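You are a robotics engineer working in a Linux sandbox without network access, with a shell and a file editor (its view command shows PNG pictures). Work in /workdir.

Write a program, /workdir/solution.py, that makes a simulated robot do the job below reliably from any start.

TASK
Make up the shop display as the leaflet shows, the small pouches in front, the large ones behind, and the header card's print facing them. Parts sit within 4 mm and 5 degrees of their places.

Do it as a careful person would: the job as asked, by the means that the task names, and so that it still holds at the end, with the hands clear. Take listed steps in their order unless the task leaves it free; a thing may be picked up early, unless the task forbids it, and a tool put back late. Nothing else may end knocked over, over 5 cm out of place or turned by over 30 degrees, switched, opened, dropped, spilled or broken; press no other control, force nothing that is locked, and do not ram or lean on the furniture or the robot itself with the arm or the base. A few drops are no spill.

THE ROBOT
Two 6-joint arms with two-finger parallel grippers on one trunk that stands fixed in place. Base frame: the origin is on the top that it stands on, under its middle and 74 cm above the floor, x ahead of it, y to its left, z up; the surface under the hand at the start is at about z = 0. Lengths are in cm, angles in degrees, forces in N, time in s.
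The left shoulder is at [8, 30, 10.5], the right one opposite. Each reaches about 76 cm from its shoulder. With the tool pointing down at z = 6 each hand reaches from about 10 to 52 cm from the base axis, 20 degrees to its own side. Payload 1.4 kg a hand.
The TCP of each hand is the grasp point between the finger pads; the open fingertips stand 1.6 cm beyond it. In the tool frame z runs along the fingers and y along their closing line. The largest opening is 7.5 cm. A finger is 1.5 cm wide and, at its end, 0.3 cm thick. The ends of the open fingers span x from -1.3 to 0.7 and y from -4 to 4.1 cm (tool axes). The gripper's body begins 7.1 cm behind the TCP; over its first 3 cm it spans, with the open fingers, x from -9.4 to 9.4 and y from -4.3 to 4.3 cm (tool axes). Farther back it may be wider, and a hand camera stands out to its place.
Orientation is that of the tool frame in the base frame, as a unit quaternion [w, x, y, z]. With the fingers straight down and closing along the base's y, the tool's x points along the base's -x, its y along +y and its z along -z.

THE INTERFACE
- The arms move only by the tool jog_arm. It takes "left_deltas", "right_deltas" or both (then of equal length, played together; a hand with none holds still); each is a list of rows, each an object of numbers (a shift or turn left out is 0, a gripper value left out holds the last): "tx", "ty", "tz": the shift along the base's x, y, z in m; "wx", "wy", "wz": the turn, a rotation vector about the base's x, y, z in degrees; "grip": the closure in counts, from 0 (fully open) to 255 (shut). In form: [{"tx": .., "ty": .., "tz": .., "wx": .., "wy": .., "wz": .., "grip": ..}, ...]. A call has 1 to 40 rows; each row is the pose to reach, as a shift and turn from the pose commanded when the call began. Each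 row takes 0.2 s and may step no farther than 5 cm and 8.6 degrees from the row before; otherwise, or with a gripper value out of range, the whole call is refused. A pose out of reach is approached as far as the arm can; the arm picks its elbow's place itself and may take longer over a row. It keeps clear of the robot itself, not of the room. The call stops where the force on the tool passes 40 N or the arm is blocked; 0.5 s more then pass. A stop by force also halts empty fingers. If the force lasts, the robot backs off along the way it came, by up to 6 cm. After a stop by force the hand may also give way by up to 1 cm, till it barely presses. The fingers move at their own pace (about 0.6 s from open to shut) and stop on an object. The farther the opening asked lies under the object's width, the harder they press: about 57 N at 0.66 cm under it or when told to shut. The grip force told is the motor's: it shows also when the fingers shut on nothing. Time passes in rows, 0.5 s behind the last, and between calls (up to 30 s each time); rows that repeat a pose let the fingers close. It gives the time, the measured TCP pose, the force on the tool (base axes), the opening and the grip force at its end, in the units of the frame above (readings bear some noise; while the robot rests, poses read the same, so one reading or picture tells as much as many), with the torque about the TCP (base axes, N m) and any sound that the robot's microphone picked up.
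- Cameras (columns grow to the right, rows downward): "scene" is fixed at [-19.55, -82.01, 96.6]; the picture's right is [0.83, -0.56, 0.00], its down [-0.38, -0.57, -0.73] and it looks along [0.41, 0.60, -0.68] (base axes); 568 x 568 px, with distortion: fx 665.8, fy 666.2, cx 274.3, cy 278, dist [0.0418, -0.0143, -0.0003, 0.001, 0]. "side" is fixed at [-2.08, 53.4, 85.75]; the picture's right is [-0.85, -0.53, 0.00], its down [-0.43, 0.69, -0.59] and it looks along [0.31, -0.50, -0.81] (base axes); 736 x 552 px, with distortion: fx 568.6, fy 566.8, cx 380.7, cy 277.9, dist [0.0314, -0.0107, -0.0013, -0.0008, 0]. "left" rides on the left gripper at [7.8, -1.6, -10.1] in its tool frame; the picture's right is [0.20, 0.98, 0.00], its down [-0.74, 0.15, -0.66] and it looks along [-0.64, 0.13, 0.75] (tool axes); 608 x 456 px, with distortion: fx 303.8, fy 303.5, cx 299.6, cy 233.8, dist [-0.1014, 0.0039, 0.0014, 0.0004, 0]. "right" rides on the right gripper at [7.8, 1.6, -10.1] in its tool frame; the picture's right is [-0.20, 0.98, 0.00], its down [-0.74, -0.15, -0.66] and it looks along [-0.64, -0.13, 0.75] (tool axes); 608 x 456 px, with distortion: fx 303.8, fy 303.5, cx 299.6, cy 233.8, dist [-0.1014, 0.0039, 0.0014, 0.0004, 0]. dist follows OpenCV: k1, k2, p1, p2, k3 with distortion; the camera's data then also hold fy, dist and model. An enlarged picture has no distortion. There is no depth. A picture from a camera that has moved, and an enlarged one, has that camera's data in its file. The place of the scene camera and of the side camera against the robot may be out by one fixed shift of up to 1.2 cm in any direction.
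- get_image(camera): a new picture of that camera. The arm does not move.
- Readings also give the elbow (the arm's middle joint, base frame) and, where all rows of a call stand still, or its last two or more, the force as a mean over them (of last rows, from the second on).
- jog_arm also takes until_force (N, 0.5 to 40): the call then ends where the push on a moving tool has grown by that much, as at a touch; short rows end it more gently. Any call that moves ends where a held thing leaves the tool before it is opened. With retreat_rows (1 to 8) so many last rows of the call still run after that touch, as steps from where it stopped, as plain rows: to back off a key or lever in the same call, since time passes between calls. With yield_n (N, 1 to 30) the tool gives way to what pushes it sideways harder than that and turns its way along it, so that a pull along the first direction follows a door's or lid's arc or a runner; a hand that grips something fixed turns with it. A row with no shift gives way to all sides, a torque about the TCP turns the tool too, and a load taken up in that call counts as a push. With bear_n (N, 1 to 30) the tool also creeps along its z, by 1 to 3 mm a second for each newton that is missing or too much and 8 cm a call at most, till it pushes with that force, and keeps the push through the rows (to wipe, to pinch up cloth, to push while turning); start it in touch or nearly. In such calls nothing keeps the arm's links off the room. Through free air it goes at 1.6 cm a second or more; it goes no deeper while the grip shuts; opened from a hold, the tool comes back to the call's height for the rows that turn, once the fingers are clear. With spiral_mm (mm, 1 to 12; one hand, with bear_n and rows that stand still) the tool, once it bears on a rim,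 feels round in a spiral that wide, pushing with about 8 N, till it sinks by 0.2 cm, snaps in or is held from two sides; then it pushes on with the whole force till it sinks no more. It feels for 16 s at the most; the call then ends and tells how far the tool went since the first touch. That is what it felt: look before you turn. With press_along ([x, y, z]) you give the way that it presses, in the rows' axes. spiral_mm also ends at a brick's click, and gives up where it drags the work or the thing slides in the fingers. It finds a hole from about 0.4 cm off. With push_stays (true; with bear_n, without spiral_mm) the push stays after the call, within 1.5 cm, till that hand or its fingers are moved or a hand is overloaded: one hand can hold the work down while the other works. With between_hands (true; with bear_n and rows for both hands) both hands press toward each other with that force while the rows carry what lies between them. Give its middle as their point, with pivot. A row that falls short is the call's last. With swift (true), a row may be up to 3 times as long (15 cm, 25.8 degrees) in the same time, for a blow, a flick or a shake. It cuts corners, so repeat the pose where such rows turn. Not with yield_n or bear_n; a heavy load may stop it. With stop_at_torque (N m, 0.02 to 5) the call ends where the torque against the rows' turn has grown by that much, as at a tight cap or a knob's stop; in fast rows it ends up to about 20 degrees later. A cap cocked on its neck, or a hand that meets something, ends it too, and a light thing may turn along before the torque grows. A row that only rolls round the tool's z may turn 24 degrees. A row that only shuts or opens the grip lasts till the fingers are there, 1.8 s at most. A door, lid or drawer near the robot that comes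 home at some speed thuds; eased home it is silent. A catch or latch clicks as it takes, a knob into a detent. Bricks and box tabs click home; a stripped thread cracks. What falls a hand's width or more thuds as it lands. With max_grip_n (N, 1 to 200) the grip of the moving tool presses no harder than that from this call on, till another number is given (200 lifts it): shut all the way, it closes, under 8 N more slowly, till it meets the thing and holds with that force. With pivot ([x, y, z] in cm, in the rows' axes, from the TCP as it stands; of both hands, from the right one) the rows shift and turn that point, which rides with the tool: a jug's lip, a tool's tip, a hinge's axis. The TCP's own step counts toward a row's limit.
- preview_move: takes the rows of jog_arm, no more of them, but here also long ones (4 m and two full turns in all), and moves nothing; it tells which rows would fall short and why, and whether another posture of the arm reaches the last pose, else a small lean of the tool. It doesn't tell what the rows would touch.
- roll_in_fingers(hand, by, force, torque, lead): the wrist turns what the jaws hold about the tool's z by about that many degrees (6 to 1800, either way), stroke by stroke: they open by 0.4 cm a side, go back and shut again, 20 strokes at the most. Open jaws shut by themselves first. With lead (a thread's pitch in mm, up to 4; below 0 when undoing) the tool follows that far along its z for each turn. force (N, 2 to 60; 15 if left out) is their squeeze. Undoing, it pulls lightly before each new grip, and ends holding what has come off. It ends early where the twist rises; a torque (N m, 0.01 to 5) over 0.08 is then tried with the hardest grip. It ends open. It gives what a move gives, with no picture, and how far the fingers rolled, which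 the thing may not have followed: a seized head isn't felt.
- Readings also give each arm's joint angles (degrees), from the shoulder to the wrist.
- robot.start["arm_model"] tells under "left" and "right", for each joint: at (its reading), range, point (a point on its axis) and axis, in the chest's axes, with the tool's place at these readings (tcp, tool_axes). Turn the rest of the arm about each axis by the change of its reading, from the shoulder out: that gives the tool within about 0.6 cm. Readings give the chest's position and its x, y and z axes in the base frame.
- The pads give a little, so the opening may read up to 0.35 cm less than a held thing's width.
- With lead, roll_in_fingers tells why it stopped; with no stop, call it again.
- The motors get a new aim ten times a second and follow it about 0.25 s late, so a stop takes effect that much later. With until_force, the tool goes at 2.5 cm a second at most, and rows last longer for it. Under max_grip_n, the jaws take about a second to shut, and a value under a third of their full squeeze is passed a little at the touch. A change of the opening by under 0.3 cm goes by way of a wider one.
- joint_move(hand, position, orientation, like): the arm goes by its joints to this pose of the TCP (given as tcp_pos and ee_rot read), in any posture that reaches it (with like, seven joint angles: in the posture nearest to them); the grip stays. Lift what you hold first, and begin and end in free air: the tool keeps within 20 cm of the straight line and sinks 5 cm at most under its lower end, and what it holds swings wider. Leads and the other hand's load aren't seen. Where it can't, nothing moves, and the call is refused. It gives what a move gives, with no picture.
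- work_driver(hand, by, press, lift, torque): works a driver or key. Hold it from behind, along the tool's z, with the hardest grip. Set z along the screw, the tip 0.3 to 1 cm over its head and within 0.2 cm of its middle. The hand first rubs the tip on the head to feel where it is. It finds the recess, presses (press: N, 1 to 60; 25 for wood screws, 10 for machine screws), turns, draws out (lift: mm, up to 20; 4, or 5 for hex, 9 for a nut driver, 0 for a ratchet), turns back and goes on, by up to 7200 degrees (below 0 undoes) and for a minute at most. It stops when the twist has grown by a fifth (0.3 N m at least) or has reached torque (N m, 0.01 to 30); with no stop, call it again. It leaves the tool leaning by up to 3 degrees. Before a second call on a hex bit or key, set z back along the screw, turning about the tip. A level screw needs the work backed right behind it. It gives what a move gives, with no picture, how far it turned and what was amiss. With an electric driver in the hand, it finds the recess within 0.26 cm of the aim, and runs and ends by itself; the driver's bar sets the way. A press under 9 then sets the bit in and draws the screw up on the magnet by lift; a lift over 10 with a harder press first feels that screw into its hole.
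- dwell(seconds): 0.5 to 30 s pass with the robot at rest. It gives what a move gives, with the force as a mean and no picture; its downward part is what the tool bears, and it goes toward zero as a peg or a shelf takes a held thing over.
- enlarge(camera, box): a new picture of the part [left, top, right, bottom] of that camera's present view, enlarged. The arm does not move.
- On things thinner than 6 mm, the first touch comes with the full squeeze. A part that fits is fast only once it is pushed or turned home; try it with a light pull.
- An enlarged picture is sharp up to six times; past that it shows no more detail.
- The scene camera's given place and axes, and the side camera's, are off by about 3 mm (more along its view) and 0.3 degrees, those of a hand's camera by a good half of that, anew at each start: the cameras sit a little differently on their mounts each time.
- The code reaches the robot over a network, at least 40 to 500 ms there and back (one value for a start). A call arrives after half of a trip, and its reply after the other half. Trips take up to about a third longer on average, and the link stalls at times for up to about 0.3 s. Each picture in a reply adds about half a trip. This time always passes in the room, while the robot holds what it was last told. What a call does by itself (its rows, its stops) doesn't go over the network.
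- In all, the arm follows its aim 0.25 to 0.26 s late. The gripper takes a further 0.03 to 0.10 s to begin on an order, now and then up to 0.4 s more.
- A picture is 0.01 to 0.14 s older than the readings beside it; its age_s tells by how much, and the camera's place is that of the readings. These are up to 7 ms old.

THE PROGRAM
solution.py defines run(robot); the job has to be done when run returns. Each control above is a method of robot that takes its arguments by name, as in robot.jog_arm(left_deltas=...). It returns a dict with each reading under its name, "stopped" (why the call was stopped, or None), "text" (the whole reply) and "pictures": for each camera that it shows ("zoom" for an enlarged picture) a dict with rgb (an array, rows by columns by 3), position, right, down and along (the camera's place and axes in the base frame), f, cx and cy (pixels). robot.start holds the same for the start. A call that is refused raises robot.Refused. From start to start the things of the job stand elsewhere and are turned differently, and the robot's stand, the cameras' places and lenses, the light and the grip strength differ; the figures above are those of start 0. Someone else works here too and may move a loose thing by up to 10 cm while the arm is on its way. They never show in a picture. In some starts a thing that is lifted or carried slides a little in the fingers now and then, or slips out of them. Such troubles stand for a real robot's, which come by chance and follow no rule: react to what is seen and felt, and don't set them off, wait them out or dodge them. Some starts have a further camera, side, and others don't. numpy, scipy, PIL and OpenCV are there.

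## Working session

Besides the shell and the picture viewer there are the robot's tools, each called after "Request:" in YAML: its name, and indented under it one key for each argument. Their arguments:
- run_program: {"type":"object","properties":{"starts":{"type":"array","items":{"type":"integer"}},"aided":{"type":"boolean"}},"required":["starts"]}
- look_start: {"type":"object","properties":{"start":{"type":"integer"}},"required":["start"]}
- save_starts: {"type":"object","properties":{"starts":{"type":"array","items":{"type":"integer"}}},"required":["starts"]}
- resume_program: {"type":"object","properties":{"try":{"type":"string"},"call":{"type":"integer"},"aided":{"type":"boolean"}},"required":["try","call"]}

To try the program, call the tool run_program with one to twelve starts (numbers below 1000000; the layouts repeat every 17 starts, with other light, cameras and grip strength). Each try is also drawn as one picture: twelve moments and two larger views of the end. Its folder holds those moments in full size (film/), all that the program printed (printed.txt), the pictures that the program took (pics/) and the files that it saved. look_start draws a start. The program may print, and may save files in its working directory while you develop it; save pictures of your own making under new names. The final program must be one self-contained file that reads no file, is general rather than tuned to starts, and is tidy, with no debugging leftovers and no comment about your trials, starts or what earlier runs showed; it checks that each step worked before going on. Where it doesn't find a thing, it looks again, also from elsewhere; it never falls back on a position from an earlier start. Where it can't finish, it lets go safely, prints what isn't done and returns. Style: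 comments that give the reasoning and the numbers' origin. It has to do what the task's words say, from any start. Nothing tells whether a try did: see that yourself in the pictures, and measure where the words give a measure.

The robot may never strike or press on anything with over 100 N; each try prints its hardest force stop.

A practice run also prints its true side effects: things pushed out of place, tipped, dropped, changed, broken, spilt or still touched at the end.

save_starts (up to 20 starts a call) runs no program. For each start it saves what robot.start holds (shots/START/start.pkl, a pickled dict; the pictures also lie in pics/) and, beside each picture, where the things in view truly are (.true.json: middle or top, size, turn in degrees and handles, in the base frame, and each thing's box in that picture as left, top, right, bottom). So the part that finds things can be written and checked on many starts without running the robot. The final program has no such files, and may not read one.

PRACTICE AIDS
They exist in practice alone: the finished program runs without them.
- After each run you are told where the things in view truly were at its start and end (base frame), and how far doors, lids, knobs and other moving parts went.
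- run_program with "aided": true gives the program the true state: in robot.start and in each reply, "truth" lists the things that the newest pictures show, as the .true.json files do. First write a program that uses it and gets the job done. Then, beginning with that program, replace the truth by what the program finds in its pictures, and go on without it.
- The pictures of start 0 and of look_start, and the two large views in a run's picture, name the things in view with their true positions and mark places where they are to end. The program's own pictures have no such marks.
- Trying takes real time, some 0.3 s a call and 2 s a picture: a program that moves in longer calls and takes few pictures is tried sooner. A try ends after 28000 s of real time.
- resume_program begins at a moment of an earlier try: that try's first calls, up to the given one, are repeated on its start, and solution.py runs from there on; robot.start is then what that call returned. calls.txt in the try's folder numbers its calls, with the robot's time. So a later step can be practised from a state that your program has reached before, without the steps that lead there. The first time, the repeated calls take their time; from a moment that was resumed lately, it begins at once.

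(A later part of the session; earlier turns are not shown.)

```bash
cd /workdir && cat src/d_find.py src/e_plan.py
```

```text
# --------------------------------------------------------- searching the whole table top

def likelihoods():
    """Log chance of each colour class in a picture (columns) for each true material (rows)."""
    table = np.full((INK + 1, UNKNOWN + 1), 0.015)
    for material, chances in {
            TABLE: {TABLE: 0.7, WHITE: 0.17, WOOD: 0.04}, ROOM: {TABLE: 0.25, WHITE: 0.6, WOOD: 0.15},
            WOOD: {WOOD: 0.8, TABLE: 0.06, WHITE: 0.03}, WHITE: {WHITE: 0.4, TABLE: 0.5, WOOD: 0.06},
            PAPER: {WHITE: 0.75, TABLE: 0.12, WOOD: 0.1}, INK: {WOOD: 0.75, WHITE: 0.15, TABLE: 0.1},
            NAVY: {NAVY: 0.5, BLUE: 0.3, TABLE: 0.08, WHITE: 0.06},
            **{c: {c: 0.85, TABLE: 0.04, WHITE: 0.02, WOOD: 0.02} for c in COLOURS}}.items():
        table[material, list(chances)] = list(chances.values())
    table[BLUE, NAVY], table[:, UNKNOWN] = 0.1, 1
    return np.log(table).astype(np.float32)


LIKELIHOOD = likelihoods()
TABLE_TOP = np.array([(x, y, 0.0) for x in range(4, 62, 2) for y in range(-50, 62, 2)])


def balanced(view):
    """Hue, saturation and value, after the grey table has given the white balance."""
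    pixels, shown = view.shows(TABLE_TOP)
    samples = view.lookup(view.smooth, pixels[shown]) if shown.sum() > 40 else view.smooth[::8, ::8].reshape(-1, 3)
    saturation = 1 - samples.min(1) / (samples.max(1) + 1)
    samples = samples[saturation <= max(min(np.percentile(saturation, 60), 0.22), np.percentile(saturation, 10))]
    grey = np.median(samples[samples.sum(1) >= np.percentile(samples.sum(1), 20)], 0)
    return cv2.split(cv2.cvtColor(view.smooth / grey.astype(np.float32), cv2.COLOR_RGB2HSV))


def colour_classes(view):
    """Each pixel's material by its hue."""
    hue, saturation, value = balanced(view)
    hue = (hue + 30) % 360 - 30
    seen = np.where(value > 1.2, WHITE, TABLE).astype(np.uint8)
    for material, low, high, least in ((WOOD, 20, 48, 0.26), (ORANGE, 7, 23, 0.55), (RED, -15, 7, 0.45),
                                       (GREEN, 70, 130, 0.4), (NAVY, 210, 250, 0.27), (BLUE, 215, 250, 0.62)):
        seen[(hue > low) & (hue <= high) & (saturation > least) & (value > 0.12)] = material
    return seen


def print_classes(view):
    """WHITE for paper and wall alike, WOOD for anything printed on white."""
    _, saturation, value = balanced(view)
    size = int(view.focal[0] * 10 / norm(view.eye - (55, 15, 10))) | 1
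    lightness = cv2.blur(value * (1 - saturation), (size // 10 | 1,) * 2)
    paper = cv2.morphologyEx(lightness, cv2.MORPH_CLOSE, np.ones((size, size), np.uint8))
    return np.where(paper < 1.05, TABLE, np.where(lightness < 0.8 * paper, WOOD, WHITE)).astype(np.uint8)


def skin_of(things, step):
    rows = [(solid.skin(step), T) for solid, T in things]
    return np.vstack([np.c_[apply(T, skin[:, :3]), skin[:, 3:6] @ T[:3, :3].T, skin[:, 6]] for skin, T in rows])


def grid(x, y, step):
    return np.array([(a, b, 0.0) for a in np.arange(x[0], x[1] + 1e-6, step) for b in np.arange(y[0], y[1] + 1e-6, step)])


def around(p, half, step):
    return grid((p[0] - half, p[0] + half), (p[1] - half, p[1] + half), step)


class Survey:
    """Tells how much better the pictures' colours are explained with a thing at some place than
    without it: the gain in log chance, summed over its visible surface in square cm."""

    CELL = 3

    def __init__(self, views, classify=colour_classes):
        self.views, self.seen = views, [classify(view) for view in views]
        for view, seen in zip(views, self.seen):
            seen[view.covered > 0] = seen[[0, -1]] = seen[:, [0, -1]] = UNKNOWN
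        self.rays = [view.rays((np.mgrid[:view.height // self.CELL + 1, :view.width // self.CELL + 1]
                                .reshape(2, -1).T[:, ::-1] + 0.5) * self.CELL - 0.5) for view in views]

    def layer(self, things):
        """Distance and material of the things on a coarse raster of each picture."""
        return [cast(things, view.eye, rays)[:2] for view, rays in zip(self.views, self.rays)]

    @staticmethod
    def merge(layers):
        merged = []
        for stack in zip(*layers):
            distance, material = (np.array(part) for part in zip(*stack))
            merged.append((distance.min(0), np.take_along_axis(material, distance.argmin(0)[None], 0)[0]))
        return merged

    def probe(self, skin, places):
        """For a skin shifted to each of the places: what every picture shows at its points."""
        probes = []
        for view, seen in zip(self.views, self.seen):
            points = (places[:, None] + skin[:, :3]).astype(np.float32)
            to_eye = view.eye.astype(np.float32) - points
            distance = np.sqrt(np.einsum("ijk,ijk->ij", to_eye, to_eye))
            area = np.einsum("ijk,jk->ij", to_eye, skin[:, 3:6].astype(np.float32)) / distance
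            place, point = np.nonzero(area > 0)
            pixels, depth = view.project(points[place, point])
            column, row = np.clip(pixels + 0.5, 0, (view.width - 1, view.height - 1)).astype(np.int32).T
            shown = (depth > 3) & (seen[row, column] != UNKNOWN)
            place, point, column, row = place[shown], point[shown], column[shown], row[shown]
            probes.append((place.astype(np.int32), point.astype(np.int16), seen[row, column],
                           row // self.CELL * (view.width // self.CELL + 1) + column // self.CELL,
                           distance[place, point], area[place, point]))
        return probes, len(places)

    def gains(self, probe, materials, backdrop):
        probes, count = probe
        total, materials = np.zeros(count), materials.astype(int)
        for (place, point, seen, cell, distance, area), (far, behind) in zip(probes, backdrop):
            gain = LIKELIHOOD[materials[point], seen] - LIKELIHOOD[behind[cell], seen]
            total += np.bincount(place, gain * area * (distance < far[cell] + 0.3), count)
        return total

    def best_poses(self, skin, places, turns, backdrop, count, step):
        """The best few distinct (gain, pose) among the places and turns, each refined."""
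        def scores(T, spots):
            turned = np.c_[apply(T, skin[:, :3]), skin[:, 3:6] @ T[:3, :3].T]
            return self.gains(self.probe(turned, spots), skin[:, 6], backdrop)

        table, found = np.array([scores(T, places) for T in turns]), []
        for _ in range(count):
            k, i = np.unravel_index(table.argmax(), table.shape)
            alike = [norm(rotvec(T @ inv(turns[k]))) < 25 * DEG for T in turns]
            table[np.ix_(alike, norm(places - places[i]) < 2.6 * step)] = -np.inf
            T, place = turns[k], places[i]
            for scale in (1, 0.4):
                spots = around(place, step * scale, step * scale / 2)
                options = [turn(2, angle * scale * DEG) @ T for angle in (-6, -3, 0, 3, 6)]
                local = np.array([scores(option, spots) for option in options])
                k, i = np.unravel_index(local.argmax(), local.shape)
                T, place = options[k], spots[i]
            found.append((local.max(), shift(*place) @ T))
        return sorted(found, key=lambda entry: -entry[0])


def yaws(low, high, step):
    return turn(2, np.arange(low, high, step) * DEG)


def best_fitting(views, poses, things, others, covariance):
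    """Of several rough poses of the things, the one whose edges fit best, with the count and
    share of fitting edge points. Each picture is fitted alone, as each camera errs its own way."""
    results = []
    for T in poses:
        fits = [Fit([view], moved(T, things), others, T[:3, 3], covariance) for view in views]
        best = max(fits, key=lambda fit: 2 * fit.count - fit.expected)
        # With the camera's error, the thing seems above or below the table: follow the line of sight.
        seen, eye = best.M @ T, views[fits.index(best)].eye
        seen[:3, 3] -= (seen[:3, 3] - eye) * seen[2, 3] / (seen[2, 3] - eye[2])
        results.append((sum(max(2.5 * fit.count - fit.expected, 0) for fit in fits), flatten(seen), best))
    return max(results, key=lambda result: result[0])[1:]


ROUGH = spread((1.2, 1.2, 1), (0.5, 0.5, 3))


def find_tray(survey, backdrop, places, contents, others):
    """The tray's outline doesn't tell front from back; the edges of its labels and slot do."""
    rough = survey.best_poses(skin_of(contents, 3), places, yaws(0, 180 if len(contents) == 1 else 360, 12), backdrop, 4, 2)
    poses = [T @ turn(2, flip) for gain, T in rough if gain >= min(0.5 * rough[0][0], rough[0][0]) for flip in (0, np.pi)]
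    return best_fitting(survey.views, poses, contents, others, ROUGH)


def find_rack(survey, backdrop, places, contents, others):
    rough = survey.best_poses(skin_of(contents, 4), places, yaws(0, 360, 12), backdrop, 3, 2)
    return best_fitting(survey.views, [T for _, T in rough], contents, others, ROUGH)


def find_leaflet(views, places, others):
    """The wall is as white as the sheet, so it is told by where its title and pictures are."""
    pictures = ([(10, 28.9, 10, 1), (10, 5.2, 3.2, 3.2), (-10, 5, 4.4, 3.4)] + [(y, 22.1, 3.9, 2.3) for y in (15, 5, -5, -15)]
                + [(15, 13.3, 3.9, 2.3), (5, 13.2, 2.8, 2.5), (-5, 13.3, 2.4, 2.5)])
    lean = turn(1, LEAFLET_LEAN)
    rows = [[*apply(lean, (-0.3, y, z)), *apply(lean, (-4, 0, 0)),
             INK if any(abs(y - a) < wide and abs(z - b) < high for a, b, wide, high in pictures) else PAPER]
            for y in np.arange(-19, 20, 2) for z in np.arange(1, 30, 2)]
    survey = Survey(views, print_classes)
    backdrop = [(distance, np.full_like(material, ROOM)) for distance, material in survey.layer(others)]
    return survey.best_poses(np.array(rows), places, yaws(-70, 71, 10), backdrop, 5, 2.5)[0]


def find_pouches(survey, backdrop, places, solids):
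    """Gain and place of each standing pouch. They hide one another, so each in turn is put at its
    best place among the others, and pouches of one colour are tried in each other's places."""
    skins = [solid.skin(1.3) for solid in solids]
    probes = {}
    for solid, skin in zip(solids, skins):
        if solid.high[2] not in probes:
            probes[solid.high[2]] = survey.probe(skin, places)
    spot, layers, gain = {}, {}, {}

    def best(i, leave_out, near=None):
        rest = [j for j in spot if j not in leave_out]
        behind = survey.merge([backdrop] + [layers[j] for j in rest])

        def pick(spots, probe):
            gains = survey.gains(probe, skins[i][:, 6], behind)
            for j in rest:
                gains[norm(spots - spot[j]) < 2 * POUCH_RADIUS - 0.6] = -np.inf
            return gains.max(), spots[gains.argmax()]

        if near is None:
            near = pick(places, probes[solids[i].high[2]])[1]
        spots = around(near, 1.8, 0.3)
        return pick(spots, survey.probe(skins[i], spots))

    def put(i, found):
        gain[i], spot[i] = found
        layers[i] = survey.layer([(solids[i], shift(*spot[i]))])

    order = sorted(range(len(solids)), key=lambda i: -solids[i].high[2])
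    for _ in range(4):
        before = dict(spot)
        for i in order:
            put(i, best(i, [i]))
        for i, j in itertools.combinations(order, 2):
            if solids[i].materials[0] == solids[j].materials[0]:
                kept, swapped = ([best(i, [i, j], spot[a]), best(j, [i, j], spot[b])] for a, b in ((i, j), (j, i)))
                if swapped[0][0] + swapped[1][0] > kept[0][0] + kept[1][0]:
                    put(i, swapped[0])
                    put(j, swapped[1])
        if before and all(norm(before[i] - spot[i]) < 0.7 for i in order):
            break
    return [(gain[i], spot[i]) for i in range(len(solids))]
# ------------------------------------------------------------------------ keeping clear

def chain(link, a, b, radius, count):
    return [(link, *p, radius) for p in np.linspace(a, b, count)]


# The arm as spheres (link, x, y, z, radius), sized from pictures of it; link 6 is the tool.
ARM_SPHERES = np.array(
    chain(1, (0, 0, 8), (0, 0, 22), 3.8, 5)
    + chain(2, (0, -2, 0), (0, 2, 0), 3.8, 2) + chain(2, (5, -2, 6), (5, 2, 6), 3.5, 2)
    + chain(2, (9, 0, 6), (24.5, 0, 6), 3.6, 5)
    + chain(3, (4, 0, 4), (7.4, 0, 0), 3.2, 2)
    + [(3, 7.4 + 1.6 * np.cos(a), 1.6 * np.sin(a), z, 1.6) for a in np.arange(6) * np.pi / 3 for z in (5.5, 8.2)]
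    + chain(6, (-4.4, 0, -11.5), (-4.4, 0, -16.6), 3.1, 3)
    + [(6, x, y, z, 1.1) for x in np.linspace(-8.5, -0.4, 6) for y in (-3.2, 3.2) for z in (-7.9, -9.3)]
    + [(6, x, y, -8.6, 1.4) for x in (-8.3, -0.6) for y in (-1.1, 1.1)])
# One finger, measured from its pad's face: wedge-shaped, straight on the camera's side.
FINGER_SPHERES = np.array(
    [(0, 0.1, 1.25, 0.35), (0.3, 0.2, 0.3, 0.35), (-0.9, 0.2, 0.3, 0.35), (0.2, 0.25, -1.0, 0.45),
     (-2.0, 0.25, -1.0, 0.45), (0.1, 0.5, -2.5, 0.65), (-3.2, 0.5, -2.5, 0.65), (-1.5, 0.5, -2.5, 0.65),
     (-0.1, 0.8, -4.2, 0.9), (-4.6, 0.8, -4.2, 0.9), (-2.3, 0.8, -4.2, 0.9),
     (-0.5, 1.3, -6.2, 1.3), (-3.2, 1.3, -6.2, 1.3), (-6.0, 1.3, -6.2, 1.3), (-8.7, 1.3, -6.9, 1.3)])
FULL_OPENING = 7.5


def spheres_of(hand, opening=FULL_OPENING, load=()):
    """All spheres of an arm; load holds (x, y, z, radius) rows in the tool frame."""
    side = -1 if hand == "left" else 1
    camera = chain(6, (0.5, 0.6 * side, -11.5), (6, 1.4 * side, -11.3), 0.9, 4) + [(6, 8.5, 1.8 * side, -11.2, 1.9)]
    fingers = [(6, x, s * (y + opening / 2), z, r) for x, y, z, r in FINGER_SPHERES for s in (-1, 1)]
    return np.vstack([ARM_SPHERES, camera, fingers] + [(6, *row) for row in load])


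def spheres_in(solid):
    """Rows of (x, y, z, radius) that stand for a carried pouch or card."""
    if isinstance(solid, Round):
        return np.array([(0, 0, z, POUCH_RADIUS) for z in np.linspace(1.5, solid.high[2] - 2, 4)])
    xs, zs = (np.linspace(solid.low[i] + 0.3, solid.high[i] - 0.3, int((solid.high - solid.low)[i] / 2) + 2) for i in (0, 2))
    return np.array([(x, 0, z, 0.4) for i, x in enumerate(xs) for j, z in enumerate(zs)
                     if x in xs[[0, -1]] or z in zs[[0, -1]] or i % 2 + j % 2 == 0])


def place_spheres(frames, spheres):
    frames = frames[..., spheres[:, 0].astype(int), :3, :]
    return (frames[..., :3] @ spheres[:, 1:4, None])[..., 0] + frames[..., 3]


class Obstacles:
    """The table, boxes (pose, low corner, high corner) and rods (end, end, radius). Where things
    may stand that aren't known yet, the hand has to stay over the height floor."""

    def __init__(self, boxes, rods, floor=0.0):
        frames = np.array([inv(T @ shift(*np.add(low, high) / 2)) for T, low, high in boxes])
        self.axes = frames[:, :3, :3].transpose(2, 1, 0).reshape(3, -1).astype(np.float32)
        self.origin = frames[:, :3, 3].T.ravel().astype(np.float32)
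        self.half = np.array([np.subtract(high, low) / 2 for _, low, high in boxes], np.float32).T
        self.start = np.array([rod[0] for rod in rods], np.float32)
        along = np.array([rod[1] for rod in rods], np.float32) - self.start
        self.length, self.along = norm(along), unit(along)
        self.radius, self.floor = np.array([rod[2] for rod in rods], np.float32), floor

    def distance(self, points):
        P = points.reshape(-1, 3).astype(np.float32)
        out = np.abs(P @ self.axes + self.origin).reshape(len(P), 3, -1) - self.half
        boxes = np.sqrt((np.maximum(out, 0) ** 2).sum(1)) + np.minimum(out.max(1), 0)
        t = P @ self.along.T - (self.start * self.along).sum(1)
        u = np.clip(t, 0, self.length)
        square = (P * P).sum(1)[:, None] - 2 * P @ self.start.T + (self.start ** 2).sum(1) - 2 * t * u + u * u
        rods = np.sqrt(np.maximum(square, 0)) - self.radius
        return np.minimum(P[:, 2], np.minimum(boxes.min(1), rods.min(1))).reshape(points.shape[:-1])


class Planner:
    """Ways through joint space that keep one arm, with its load, clear of the obstacles."""

    def __init__(self, arm, spheres, obstacles):
        self.arm, self.spheres, self.obstacles = arm, spheres, obstacles
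        self.outer = spheres[:, 0] >= 3

    def gaps(self, q):
        """Each sphere's place, and its distance from the obstacles and from its own upper arm."""
        frames, foot = links(self.arm.base, q), self.arm.base[:3, 3]
        P = place_spheres(frames, self.spheres)
        own = P[..., 2] - self.obstacles.floor
        for a, b, radius in ((foot * (1, 1, 0), foot, 4.5), (frames[..., 1, None, :3, 3], frames[..., 2, None, :3, 3], 3.8)):
            u = np.clip(((P - a) * (b - a)).sum(-1) / ((b - a) ** 2).sum(-1), 0, 1)
            own = np.minimum(own, norm(P - a - u[..., None] * (b - a)) - radius)
        return P, np.minimum(self.obstacles.distance(P), np.where(self.outer, own, np.inf)) - self.spheres[:, 4]

    def clearance(self, q):
        return self.gaps(q)[1].min(-1)

    def way(self, start, goal, margin):
        """Corner angles from start to goal. The margin holds but for the ends, where a sphere
        that is nearer than that has to gain room as it moves away."""
        ends = [self.gaps(q) for q in (start, goal)]

        def clear(q):
            (P, gaps), need = self.gaps(q), margin
            for there, gap in ends:
                need = np.minimum(need, gap - 0.15 + 0.1 * norm(P - there))
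            return (gaps >= need).all() and usual_posture(q).all()

        def free(a, b):
            # The weights are each joint's longest lever, so nothing moves over 1.2 cm a step.
            q = np.linspace(a, b, int(norm((b - a) * (55, 55, 42, 32, 28, 16)) / 1.2) + 2)
            return clear(q[4::9] if len(q) > 4 else q) and clear(q)

        if free(start, goal):
            return [start, goal]
        trees = [[[start]], [[goal]]]
        for attempt in range(2000):
            grown, other = trees[attempt % 2], trees[1 - attempt % 2]
            route = grown[RNG.integers(len(grown)) if attempt > 40 else 0]
            # Most ways round lead over things, so new corners lean toward a raised arm.
            step = RNG.normal(size=6) * (0.3, 0.2, 0.2, 0.3, 0.3, 0.5) + (0, -0.25, 0, -0.1, 0, 0)
            q = np.clip(route[-1] + step * RNG.uniform(0.3, 1.15) ** 2, *(self.arm.limits + (4 * DEG, -4 * DEG)).T)
            if not free(route[-1], q):
                continue
            grown.append(route + [q])
            for rest in sorted(other, key=lambda r: norm(r[-1] - q))[:3]:
                if free(q, rest[-1]):
                    corners = (grown[-1] + rest[::-1])[::1 if attempt % 2 == 0 else -1]
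                    short, i = [start], 0
                    while i < len(corners) - 1:
                        i = next(j for j in range(len(corners) - 1, i, -1)
                                 if j == i + 1 or free(corners[i], corners[j]))
                        short.append(corners[i])
                    return short
        raise Trouble(f"no clear way for the {self.arm.hand} arm")


def usual_posture(q):
    """Rows give tool poses, and the robot finds the same angles for them only away from the
    stretched elbow and with the wrist ahead of the arm's foot."""
    slope = q[..., 1] + q[..., 2]
    ahead = (SHOULDER + UPPER_ARM * np.sin(q[..., 1]) + FOREARM[0] * np.cos(slope) + FOREARM[1] * np.sin(slope)
             + WRIST * np.cos(slope + q[..., 3]))
    return (ahead > 5) & (q[..., 2] > -66 * DEG)
```

```bash
cd /workdir && cat src/f_arm.py src/g_bench.py
```

```text
# ------------------------------------------------------------------------------- the arms

class Arm:
    """An arm with its gripper and camera. Its readings are out by degrees, so it keeps a model of
    their errors; angles q, the tool's pose and all goals are the true ones by that model."""

    # Spread of the errors: the joints' zeros, the twist of the arm's foot, that of the camera's mount.
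    ERRORS = np.r_[np.array([1.2, 1.2, 1.2, 3.5, 2.5, 2.5]) * DEG, 1.8, 1.0, 0.7, np.array([0.5, 1.2, 0.3]) * DEG,
                   [0.25] * 3, [0.2 * DEG] * 3]
    # What the model leaves over: the gears' play and the links' sag.
    REST = spread(0.08, 0.2)

    def __init__(self, robot, hand):
        self.robot, self.hand, self.nominal = robot, hand, ARM_BASE[hand]
        self.note(robot.start)
        self.home, self.command = self.reading, forward(self.nominal, self.reading)
        self.lens = View(robot.start["pictures"][hand])
        self.mount = inv(self.command) @ self.lens.T
        self.lens.cover_gripper(self.command, FULL_OPENING)
        self.lead, self.sightings, self.wanted = np.zeros(6), [], self.reading
        self.calibrate()

    def note(self, reply):
        R = Rotation.from_quat(np.roll(reply[f"{self.hand}_ee_rot"], -1)).as_matrix()
        self.reply, self.opening = reply, reply[f"{self.hand}_opening"]
        self.reading = inverse(self.nominal, pose(R, reply[f"{self.hand}_tcp_pos"]))

    @property
    def q(self):
        return self.reading + self.errors[:6]

    @property
    def aim(self):
        return self.wanted + self.errors[:6]

    @property
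    def pose(self):
        return forward(self.base, self.q)

    def angles(self, T):
        return inverse(self.base, T)

    def room(self, q):
        """Angle left to the nearest joint limit; negative if beyond one or out of reach."""
        room = np.minimum(q - self.limits[:, 0], self.limits[:, 1] - q).min(-1)
        return np.where(usual_posture(q), room, -1.0)

    # The model of its errors

    def camera(self, reading, errors=None):
        errors = self.errors if errors is None else errors
        base = twist(errors[6:12], self.nominal[:3, 3]) @ self.nominal
        return forward(base, reading + errors[:6]) @ self.mount @ twist(errors[12:], np.zeros(3))

    def sensitivity(self, reading):
        """The camera's twist for one standard deviation of each error."""
        T = self.camera(reading)
        return np.stack([difference(T, self.camera(reading, self.errors + step)) for step in np.diag(self.ERRORS / 100)], 1) * 100

    def calibrate(self):
        """Fit the errors to the sightings (reading, camera pose, information). Besides, the tool
        is within about a centimetre of its reading in the starting posture."""
        self.errors = np.zeros(len(self.ERRORS))
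        for step in range(8):
            J, T = self.sensitivity(self.home), self.camera(self.home)
            lever = (T @ inv(self.mount) - T)[:3, 3]
            J = J[:3] + np.cross(J[3:].T, lever).T
            miss = forward(self.nominal, self.home)[:3, 3] - T[:3, 3] - lever
            A, b = np.eye(len(self.ERRORS)) + J.T @ J, J.T @ miss - self.errors / self.ERRORS
            for reading, T, information in self.sightings:
                J, miss = self.sensitivity(reading), difference(self.camera(reading), T)
                W = np.linalg.solve(np.eye(6) + information @ self.REST, information)
                if step > 2:
                    W = W / (1 + miss @ W @ miss / 20)
                A, b = A + J.T @ W @ J, b + J.T @ W @ miss
            self.errors = self.errors + np.linalg.solve(A, b) * self.ERRORS
        self.doubt = np.linalg.inv(A)
        self.base = twist(self.errors[6:12], self.nominal[:3, 3]) @ self.nominal
        # The robot keeps its readings within their ranges; the hard stops lie 2 degrees past those.
        self.limits = LIMITS + np.clip(self.errors[:6, None], (-2 * DEG, -np.inf), (np.inf, 2 * DEG))

    # Looking

    def look(self):
        picture = self.robot.get_image(camera=self.hand)["pictures"][self.hand]
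        self.reading = inverse(self.nominal, picture_pose(picture) @ inv(self.mount))
        view = View(picture, self.camera(self.reading))
        view.cover_gripper(self.pose, self.opening, 0.2 if self.sightings else 0.4)
        return view

    def preview(self, q):
        """The camera as it would stand at these angles, for telling what it would show."""
        self.lens.T = self.camera(q - self.errors[:6])
        return self.lens

    def viewpoints(self, target, nearest, farthest, count=1500):
        """Random reachable angles from which the camera has the target over the fingers."""
        offset = target - self.base[:3, 3]
        tools = pointing(np.arctan2(offset[1], offset[0]) + RNG.normal(size=count) * 50 * DEG,
                         RNG.uniform(-15, 85, count) * DEG, RNG.normal(size=count) * 15 * DEG)
        sight = unit(np.c_[RNG.uniform(-0.2, 0.2, count), RNG.uniform(-0.3, -0.05, count), np.ones(count)])
        local = apply(self.mount, sight * RNG.uniform(nearest, farthest, (count, 1)))
        tools[:, :3, 3] = target - np.einsum("ijk,ik->ij", tools[:, :3, :3], local)
        q = self.angles(tools)
        return q[(self.room(q) > 8 * DEG) & (np.abs(q[:, 4]) < 60 * DEG)]

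    # Moving

    def jog(self, poses, **extra):
        rows = [dict(zip(("tx", "ty", "tz", "wx", "wy", "wz"),
                         (difference(self.command, T) / np.repeat((100, DEG), 3)).tolist()), **extra) for T in poses]
        self.note(self.robot.jog_arm(**{f"{self.hand}_deltas": rows}))
        self.command = poses[-1]
        if self.reply["stopped"]:
            why = self.reply["stopped"]
            self.resume()
            raise Trouble(f"the {self.hand} arm was stopped: {why}")

    def resume(self):
        """After a stop the commanded pose isn't known; a move to where the tool is sets it."""
        self.command, self.lead, self.wanted = forward(self.nominal, self.reading), np.zeros(6), self.reading
        try:
            self.note(self.robot.joint_move(hand=self.hand, position=list(self.reply[f"{self.hand}_tcp_pos"]),
                                            orientation=list(self.reply[f"{self.hand}_ee_rot"])))
        except self.robot.Refused:
            pass

    def follow(self, corners, pace=3.6):
        """Go through these angles, at most pace cm a row. The arm is a quarter second late, so
        each sharp corner is held for a row."""
        def commands(q):
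            return forward(self.nominal, np.clip(q - self.errors[:6] + self.lead, *LIMITS.T))

        corners, poses = np.array(corners), []
        bends = np.r_[(unit(np.diff(corners[:-1], axis=0)) * unit(np.diff(corners[1:], axis=0))).sum(1) < 0.9, False]
        for a, b, bend in zip(corners, corners[1:], bends):
            fine = commands(np.linspace(a, b, 13))
            steps = np.array([difference(A, B) for A, B in zip(fine, fine[1:])])
            count = int(12 * max(norm(steps[:, :3]).max() / pace, norm(steps[:, 3:]).max() / (1.9 * pace * DEG))) + 1
            poses += [*commands(np.linspace(a, b, count + 1)[1:])] + [fine[-1]] * int(bend)
        poses[:1] = between(self.command, poses[0], 4.8, 8.3 * DEG)
        # In 22 rows the tool turns by less than half a turn, which a rotation vector can tell.
        for first in range(0, len(poses), 22):
            self.jog(poses[first:first + 22])
        self.wanted = corners[-1] - self.errors[:6]

    def line(self, *goals, pace=1.0):
        """Straight from the last aim through the tool poses."""
        poses = [forward(self.base, self.aim)]
        for goal in goals:
            poses += between(poses[-1], goal, pace * 0.95, pace * 1.8 * DEG)
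        q = self.angles(np.array(poses))
        if self.room(q).min() < -1.5 * DEG:
            raise Trouble(f"out of the {self.hand} arm's reach")
        self.follow(q, pace)

    def settle(self, points, tolerance=0.08, tries=4):
        """Friction leaves each joint some tenths of a degree short, so add what is missing to the
        command till these points of the tool frame are where the aim puts them."""
        for _ in range(tries):
            if norm(apply(self.pose, points) - apply(forward(self.base, self.aim), points)).max() < tolerance:
                break
            self.lead = np.clip(self.lead + self.aim - self.q, -1.2 * DEG, 1.2 * DEG)
            self.follow([self.aim] * 3)

    def relax(self):
        """Command the pose that it is in, so that it stops pressing and won't jump."""
        self.lead = np.zeros(6)
        self.follow([self.q] * 2)

    def grip(self, opening):
        self.jog([self.command] * 3, grip=round(255 * (1 - opening / FULL_OPENING)))

    def column(self, T, height, pivot=(0, 0, 0)):
        """Angles for rising straight up from the tool pose T. Higher up the wrist can't point
        straight down, so the tool tilts outward, about the pivot (tool frame), as far as it must."""
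        angles, tilt, centre = [self.angles(T)], 0.0, apply(T, pivot)
        axis = np.cross(unit((centre - self.base[:3, 3]) * (1, 1, 0)), UP)
        for z in np.linspace(0, height, int(height) + 2)[1:]:
            tilts = tilt + np.arange(0, 6, 0.5) * DEG
            q = self.angles(np.array([twist(np.r_[z * UP, axis * angle], centre) @ T for angle in tilts]))
            usable = np.flatnonzero(self.room(q) >= min(self.room(angles[0]), 4 * DEG))
            if not len(usable):
                break
            tilt = tilts[usable[0]]
            angles.append(q[usable[0]])
        return angles
# ------------------------------------------------------------------------- what is where

class Moved(Trouble):
    """Something isn't where it was last seen."""


class Thing:
    """A solid, placed in the frame of what carries it: tray, rack, an arm, or None for the table.
    goal is its place in the tray."""

    def __init__(self, name, solid, goal=None, carrier=None, local=None):
        self.name, self.solid, self.goal, self.carrier, self.local = name, solid, goal, carrier, local
        self.round = isinstance(solid, Round)

    @property
    def known(self):
        return self.local is not None and (not isinstance(self.carrier, Thing) or self.carrier.known)

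    @property
    def pose(self):
        return self.local if self.carrier is None else self.carrier.pose @ self.local

    def put(self, T, carrier=None):
        self.carrier, self.local = carrier, T if carrier is None else inv(carrier.pose) @ T

    def points(self, T=None):
        """A lattice over its bounding box."""
        lattice = list(itertools.product(*np.linspace(self.solid.low, self.solid.high, 3).T))
        return apply(self.pose if T is None else T, lattice)


def models(things):
    return [(thing.solid, thing.pose) for thing in things if thing.known]


def in_sight(view, points, others):
    """Which of the points the camera has in its picture, with none of the others before them."""
    return view.shows(points)[1] & (cast(others, view.eye, unit(points - view.eye))[0] > norm(points - view.eye) - 0.5)


def behind(eye, points, centres, radii):
    """Which of the points are hidden from the eye by spheres; there may be a stack of sets of those."""
    along = (centres - eye) @ unit(points - eye).T
    return ((norm(centres - eye)[..., None] ** 2 - along ** 2 < radii[:, None] ** 2) & (along < norm(points - eye))).any(-2)


RIM = np.array([(x, y, TRAY_HEIGHT) for x in np.linspace(-13, 13, 5) for y in np.linspace(-10, 10, 5) if abs(x) > 12 or abs(y) > 9])
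TRAY_BOXES = [((-TRAY_X, -TRAY_Y, 0), (TRAY_X, TRAY_Y, FLOOR)), ((-TRAY_X, -TRAY_Y, 0), (TRAY_X, WALL - TRAY_Y, TRAY_HEIGHT)),
              ((-TRAY_X, SLOT_Y - 0.5, 0), (TRAY_X, TRAY_Y, TRAY_HEIGHT)),
              ((-TRAY_X, -TRAY_Y, 0), (WALL - TRAY_X, TRAY_Y, TRAY_HEIGHT)), ((TRAY_X - WALL, -TRAY_Y, 0), (TRAY_X, TRAY_Y, TRAY_HEIGHT))]
# The leaflet stands with its foot near the back wall; the side wall is over 54 cm to its left.
WALL_BOXES = [((LEAFLET_FOOT + 1, -150, 0), (60, 150, 150)), ((-150, 54, 0), (60, 100, 150))]
TALLEST = {"pouch": 11.0, "card": 17.5}


class Bench:
    """The things and the arms: where they are, and the moves and looks that keep that known."""

    def __init__(self, robot):
        self.robot, self.arms = robot, [Arm(robot, hand) for hand in ARM_BASE]
        self.lenses = {name: View(picture) for name, picture in robot.start["pictures"].items() if name not in ARM_BASE}
        self.tray, self.rack, self.leaflet = Thing("tray", TRAY), Thing("rack", RACK), Thing("leaflet", LEAFLET)
        goals = [shift(x, ROW_Y[1], FLOOR) @ turn(2, np.pi / 2) for x in CROSS_X] + [shift(0, y, FLOOR) for y in (*GUIDE_Y, SLOT_Y)]
        names = [f"short divider {n}" for n in (1, 2, 3)] + [f"long divider {n}" for n in (1, 2)] + ["header card"]
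        self.cards = [Thing(name, solid, goal, self.rack, T) for name, goal, (solid, T) in zip(names, goals, RACKED)]
        self.pouches = [Thing(f"{size} {word} pouch", make_pouch(height, colour), shift(x, y, FLOOR))
                        for size, height, y in zip(("small", "medium", "large"), POUCH_HEIGHTS, ROW_Y)
                        for (colour, word), x in zip(COLOURS.items(), COLUMN_X)]
        self.things = [self.tray, self.rack, self.leaflet] + self.cards + self.pouches

    def other(self, arm):
        return self.arms[arm is self.arms[0]]

    def group(self, carrier):
        return [thing for thing in self.things if thing is carrier or thing.carrier is carrier]

    def but(self, things):
        return models(thing for thing in self.things if thing not in things)

    # Keeping clear

    def spheres(self, arm, opening=None):
        load = [(*apply(thing.local, row[:3]), row[3]) for thing in self.group(arm) for row in spheres_in(thing.solid)]
        return spheres_of(arm.hand, arm.opening if opening is None else opening, load)

    def body(self, arm, q=None):
        """Centres and radii of the arm's spheres."""
        spheres = self.spheres(arm)
        return place_spheres(links(arm.base, arm.q if q is None else q), spheres), spheres[:, 4]

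    def obstacles(self, arm, leave_out=(), postures=None, floor=0.0):
        """All that the arm could meet; the other arm as it stands, or in the given postures."""
        other, boxes = self.other(arm), []
        rods = MAST + [(other.base[:3, 3] * (1, 1, 0), other.base[:3, 3], 5.0)]
        for q in [other.q] if postures is None else postures:
            rods += [(centre, centre, radius + 0.5) for centre, radius in zip(*self.body(other, q)) if radius > 0.8]
        for thing in self.things:
            if not thing.known or thing in leave_out or thing.carrier is arm:
                continue
            if thing.round:
                rods.append((*apply(thing.pose, [UP, UP * (thing.solid.high[2] - POUCH_RADIUS)]), POUCH_RADIUS))
            elif thing is self.tray:
                boxes += [(thing.pose, *box) for box in TRAY_BOXES]
            elif thing is self.leaflet:
                boxes.append((thing.pose @ turn(1, LEAFLET_LEAN), (-0.8, -LEAFLET_HALF - 0.5, 0), (1, LEAFLET_HALF + 0.5, LEAFLET_LENGTH + 0.5)))
                boxes.append((thing.pose, (7, -LEAFLET_HALF, 0), (LEAFLET_FOOT, LEAFLET_HALF, 10)))
                boxes += [(thing.pose, *box) for box in WALL_BOXES]
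            else:
                boxes.append((thing.pose, thing.solid.low, thing.solid.high))
        # Behind the arms' feet nothing is in any picture.
        boxes.append((np.eye(4), (-60, -150, 0), (-25, 150, 150)))
        return Obstacles(boxes, rods, floor)

    def floor(self):
        """How high the hands must stay for the sake of things not found yet."""
        return max([TALLEST["pouch" if thing.round else "card"] for thing in self.cards + self.pouches if not thing.known] + [0])

    def planner(self, arm, floor=0.0, **choices):
        return Planner(arm, self.spheres(arm), self.obstacles(arm, floor=max(floor, self.floor()), **choices))

    def travel(self, arm, q, margin=2.0, floor=0.0):
        planner = self.planner(arm, floor)
        try:
            corners = planner.way(arm.q, q, margin)
        except Trouble:
            corners = planner.way(arm.q, q, margin * 0.55)
        arm.lead = np.zeros(6)
        arm.follow(corners)

    def park(self, arm, points, weights=1.0, postures=()):
        """Raise the arm to where it hides least of the points from the fixed cameras, and is clear
        of the other arm in these postures too."""
        side = np.sign(arm.nominal[1, 3])
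        q = np.array([(side * swing, *rest, 0, 0) for swing in range(-30, 101, 13)
                      for rest in ((-35, 35, 20), (-55, 30, 30), (-45, 0, 45), (-15, 0, 30))]) * DEG
        clearance = self.planner(arm, TALLEST["card"], postures=[self.other(arm).q, *postures]).clearance(q)
        centres, radii = self.body(arm, q)
        cost = 2 * np.maximum(5 - clearance, 0) + 0.01 * norm(q - arm.q)
        for lens in self.lenses.values():
            cost += (behind(lens.eye, points, centres, radii + 1.5) * weights).mean(1)
        self.travel(arm, q[cost.argmin()], 3.0)

    # Looking

    def cover(self, view, own=None):
        for arm in self.arms:
            spheres = spheres_of(arm.hand, arm.opening)
            spheres = spheres[spheres[:, 0] <= 2] if arm is own else spheres
            view.cover_spheres(place_spheres(links(arm.base, arm.q), spheres), spheres[:, 4] + (0.4 if arm.sightings else 1.2))
        for a, b, radius in MAST + [(arm.base[:3, 3] * (1, 1, 0), arm.base[:3, 3] + (1, 0, 6), 4.5) for arm in self.arms]:
            view.cover_spheres(np.linspace(a, b, 20), [radius] * 20)
        return view

    def look(self, arm):
        return self.cover(arm.look(), arm)

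    def fixed_views(self, points=None):
        """New pictures of the fixed cameras; given points, enlargements from those that have them."""
        views = []
        for name, lens in self.lenses.items():
            if points is None:
                picture = self.robot.get_image(camera=name)["pictures"][name]
            elif lens.shows(points)[1].mean() > 0.6:
                pixels = lens.project(points)[0]
                box = np.clip([pixels.min(0) - 8, pixels.max(0) + 8], 0, (lens.width, lens.height))
                picture = self.robot.enlarge(camera=name, box=box.ravel().astype(int).tolist())["pictures"]["zoom"]
            else:
                continue
            views.append(self.cover(View(picture, lens.T)))
            views[-1].lens = lens
        return views

    def register(self, view, covariance):
        """Put a picture's camera where the tray in it says that it is."""
        group = self.group(self.tray)
        fit = Fit([view], models(group), self.but(group), view.eye, covariance)
        if fit.good:
            view.T = inv(fit.M) @ view.T
        return fit

    def follow_up(self, views, thing, covariance):
        """Fit a thing that stands on the table, with all in it, near where it was last seen."""
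        group, T = self.group(thing), flatten(thing.pose)
        fit = Fit(views, moved(T @ inv(thing.pose), models(group)), self.but(group), T[:3, 3], covariance)
        if fit.good:
            thing.put(fit.M @ T)
        return fit

    def viewpoint(self, arm, points, leave_out, reach=(22, 36), merit=None, postures=()):
        """Angles, in free air, from which the hand's camera sees the points best. The other arm
        is to be in the postures meanwhile, and in the last of them for the picture."""
        postures = [self.other(arm).q, *postures]
        q = np.vstack([arm.q, arm.viewpoints(points.mean(0), *reach)])
        q = q[self.planner(arm, TALLEST["pouch"], postures=postures).clearance(q) > (3 if arm.sightings else 5)][:120]
        if not len(q):
            raise Trouble(f"the {arm.hand} hand has nowhere to look from")
        others, scores = self.but(leave_out), []
        blockers = place_spheres(links(self.other(arm).base, postures[-1]), ARM_SPHERES), ARM_SPHERES[:, 4] + 1
        for angles in q:
            view = arm.preview(angles)
            seen = in_sight(view, points, others) & ~behind(view.eye, points, *blockers)
            scores.append(seen.mean() ** 2 * (merit(angles, view) if merit else 1) / (1 + 0.05 * norm(angles - arm.q)))
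        return q[np.argmax(scores)]
```

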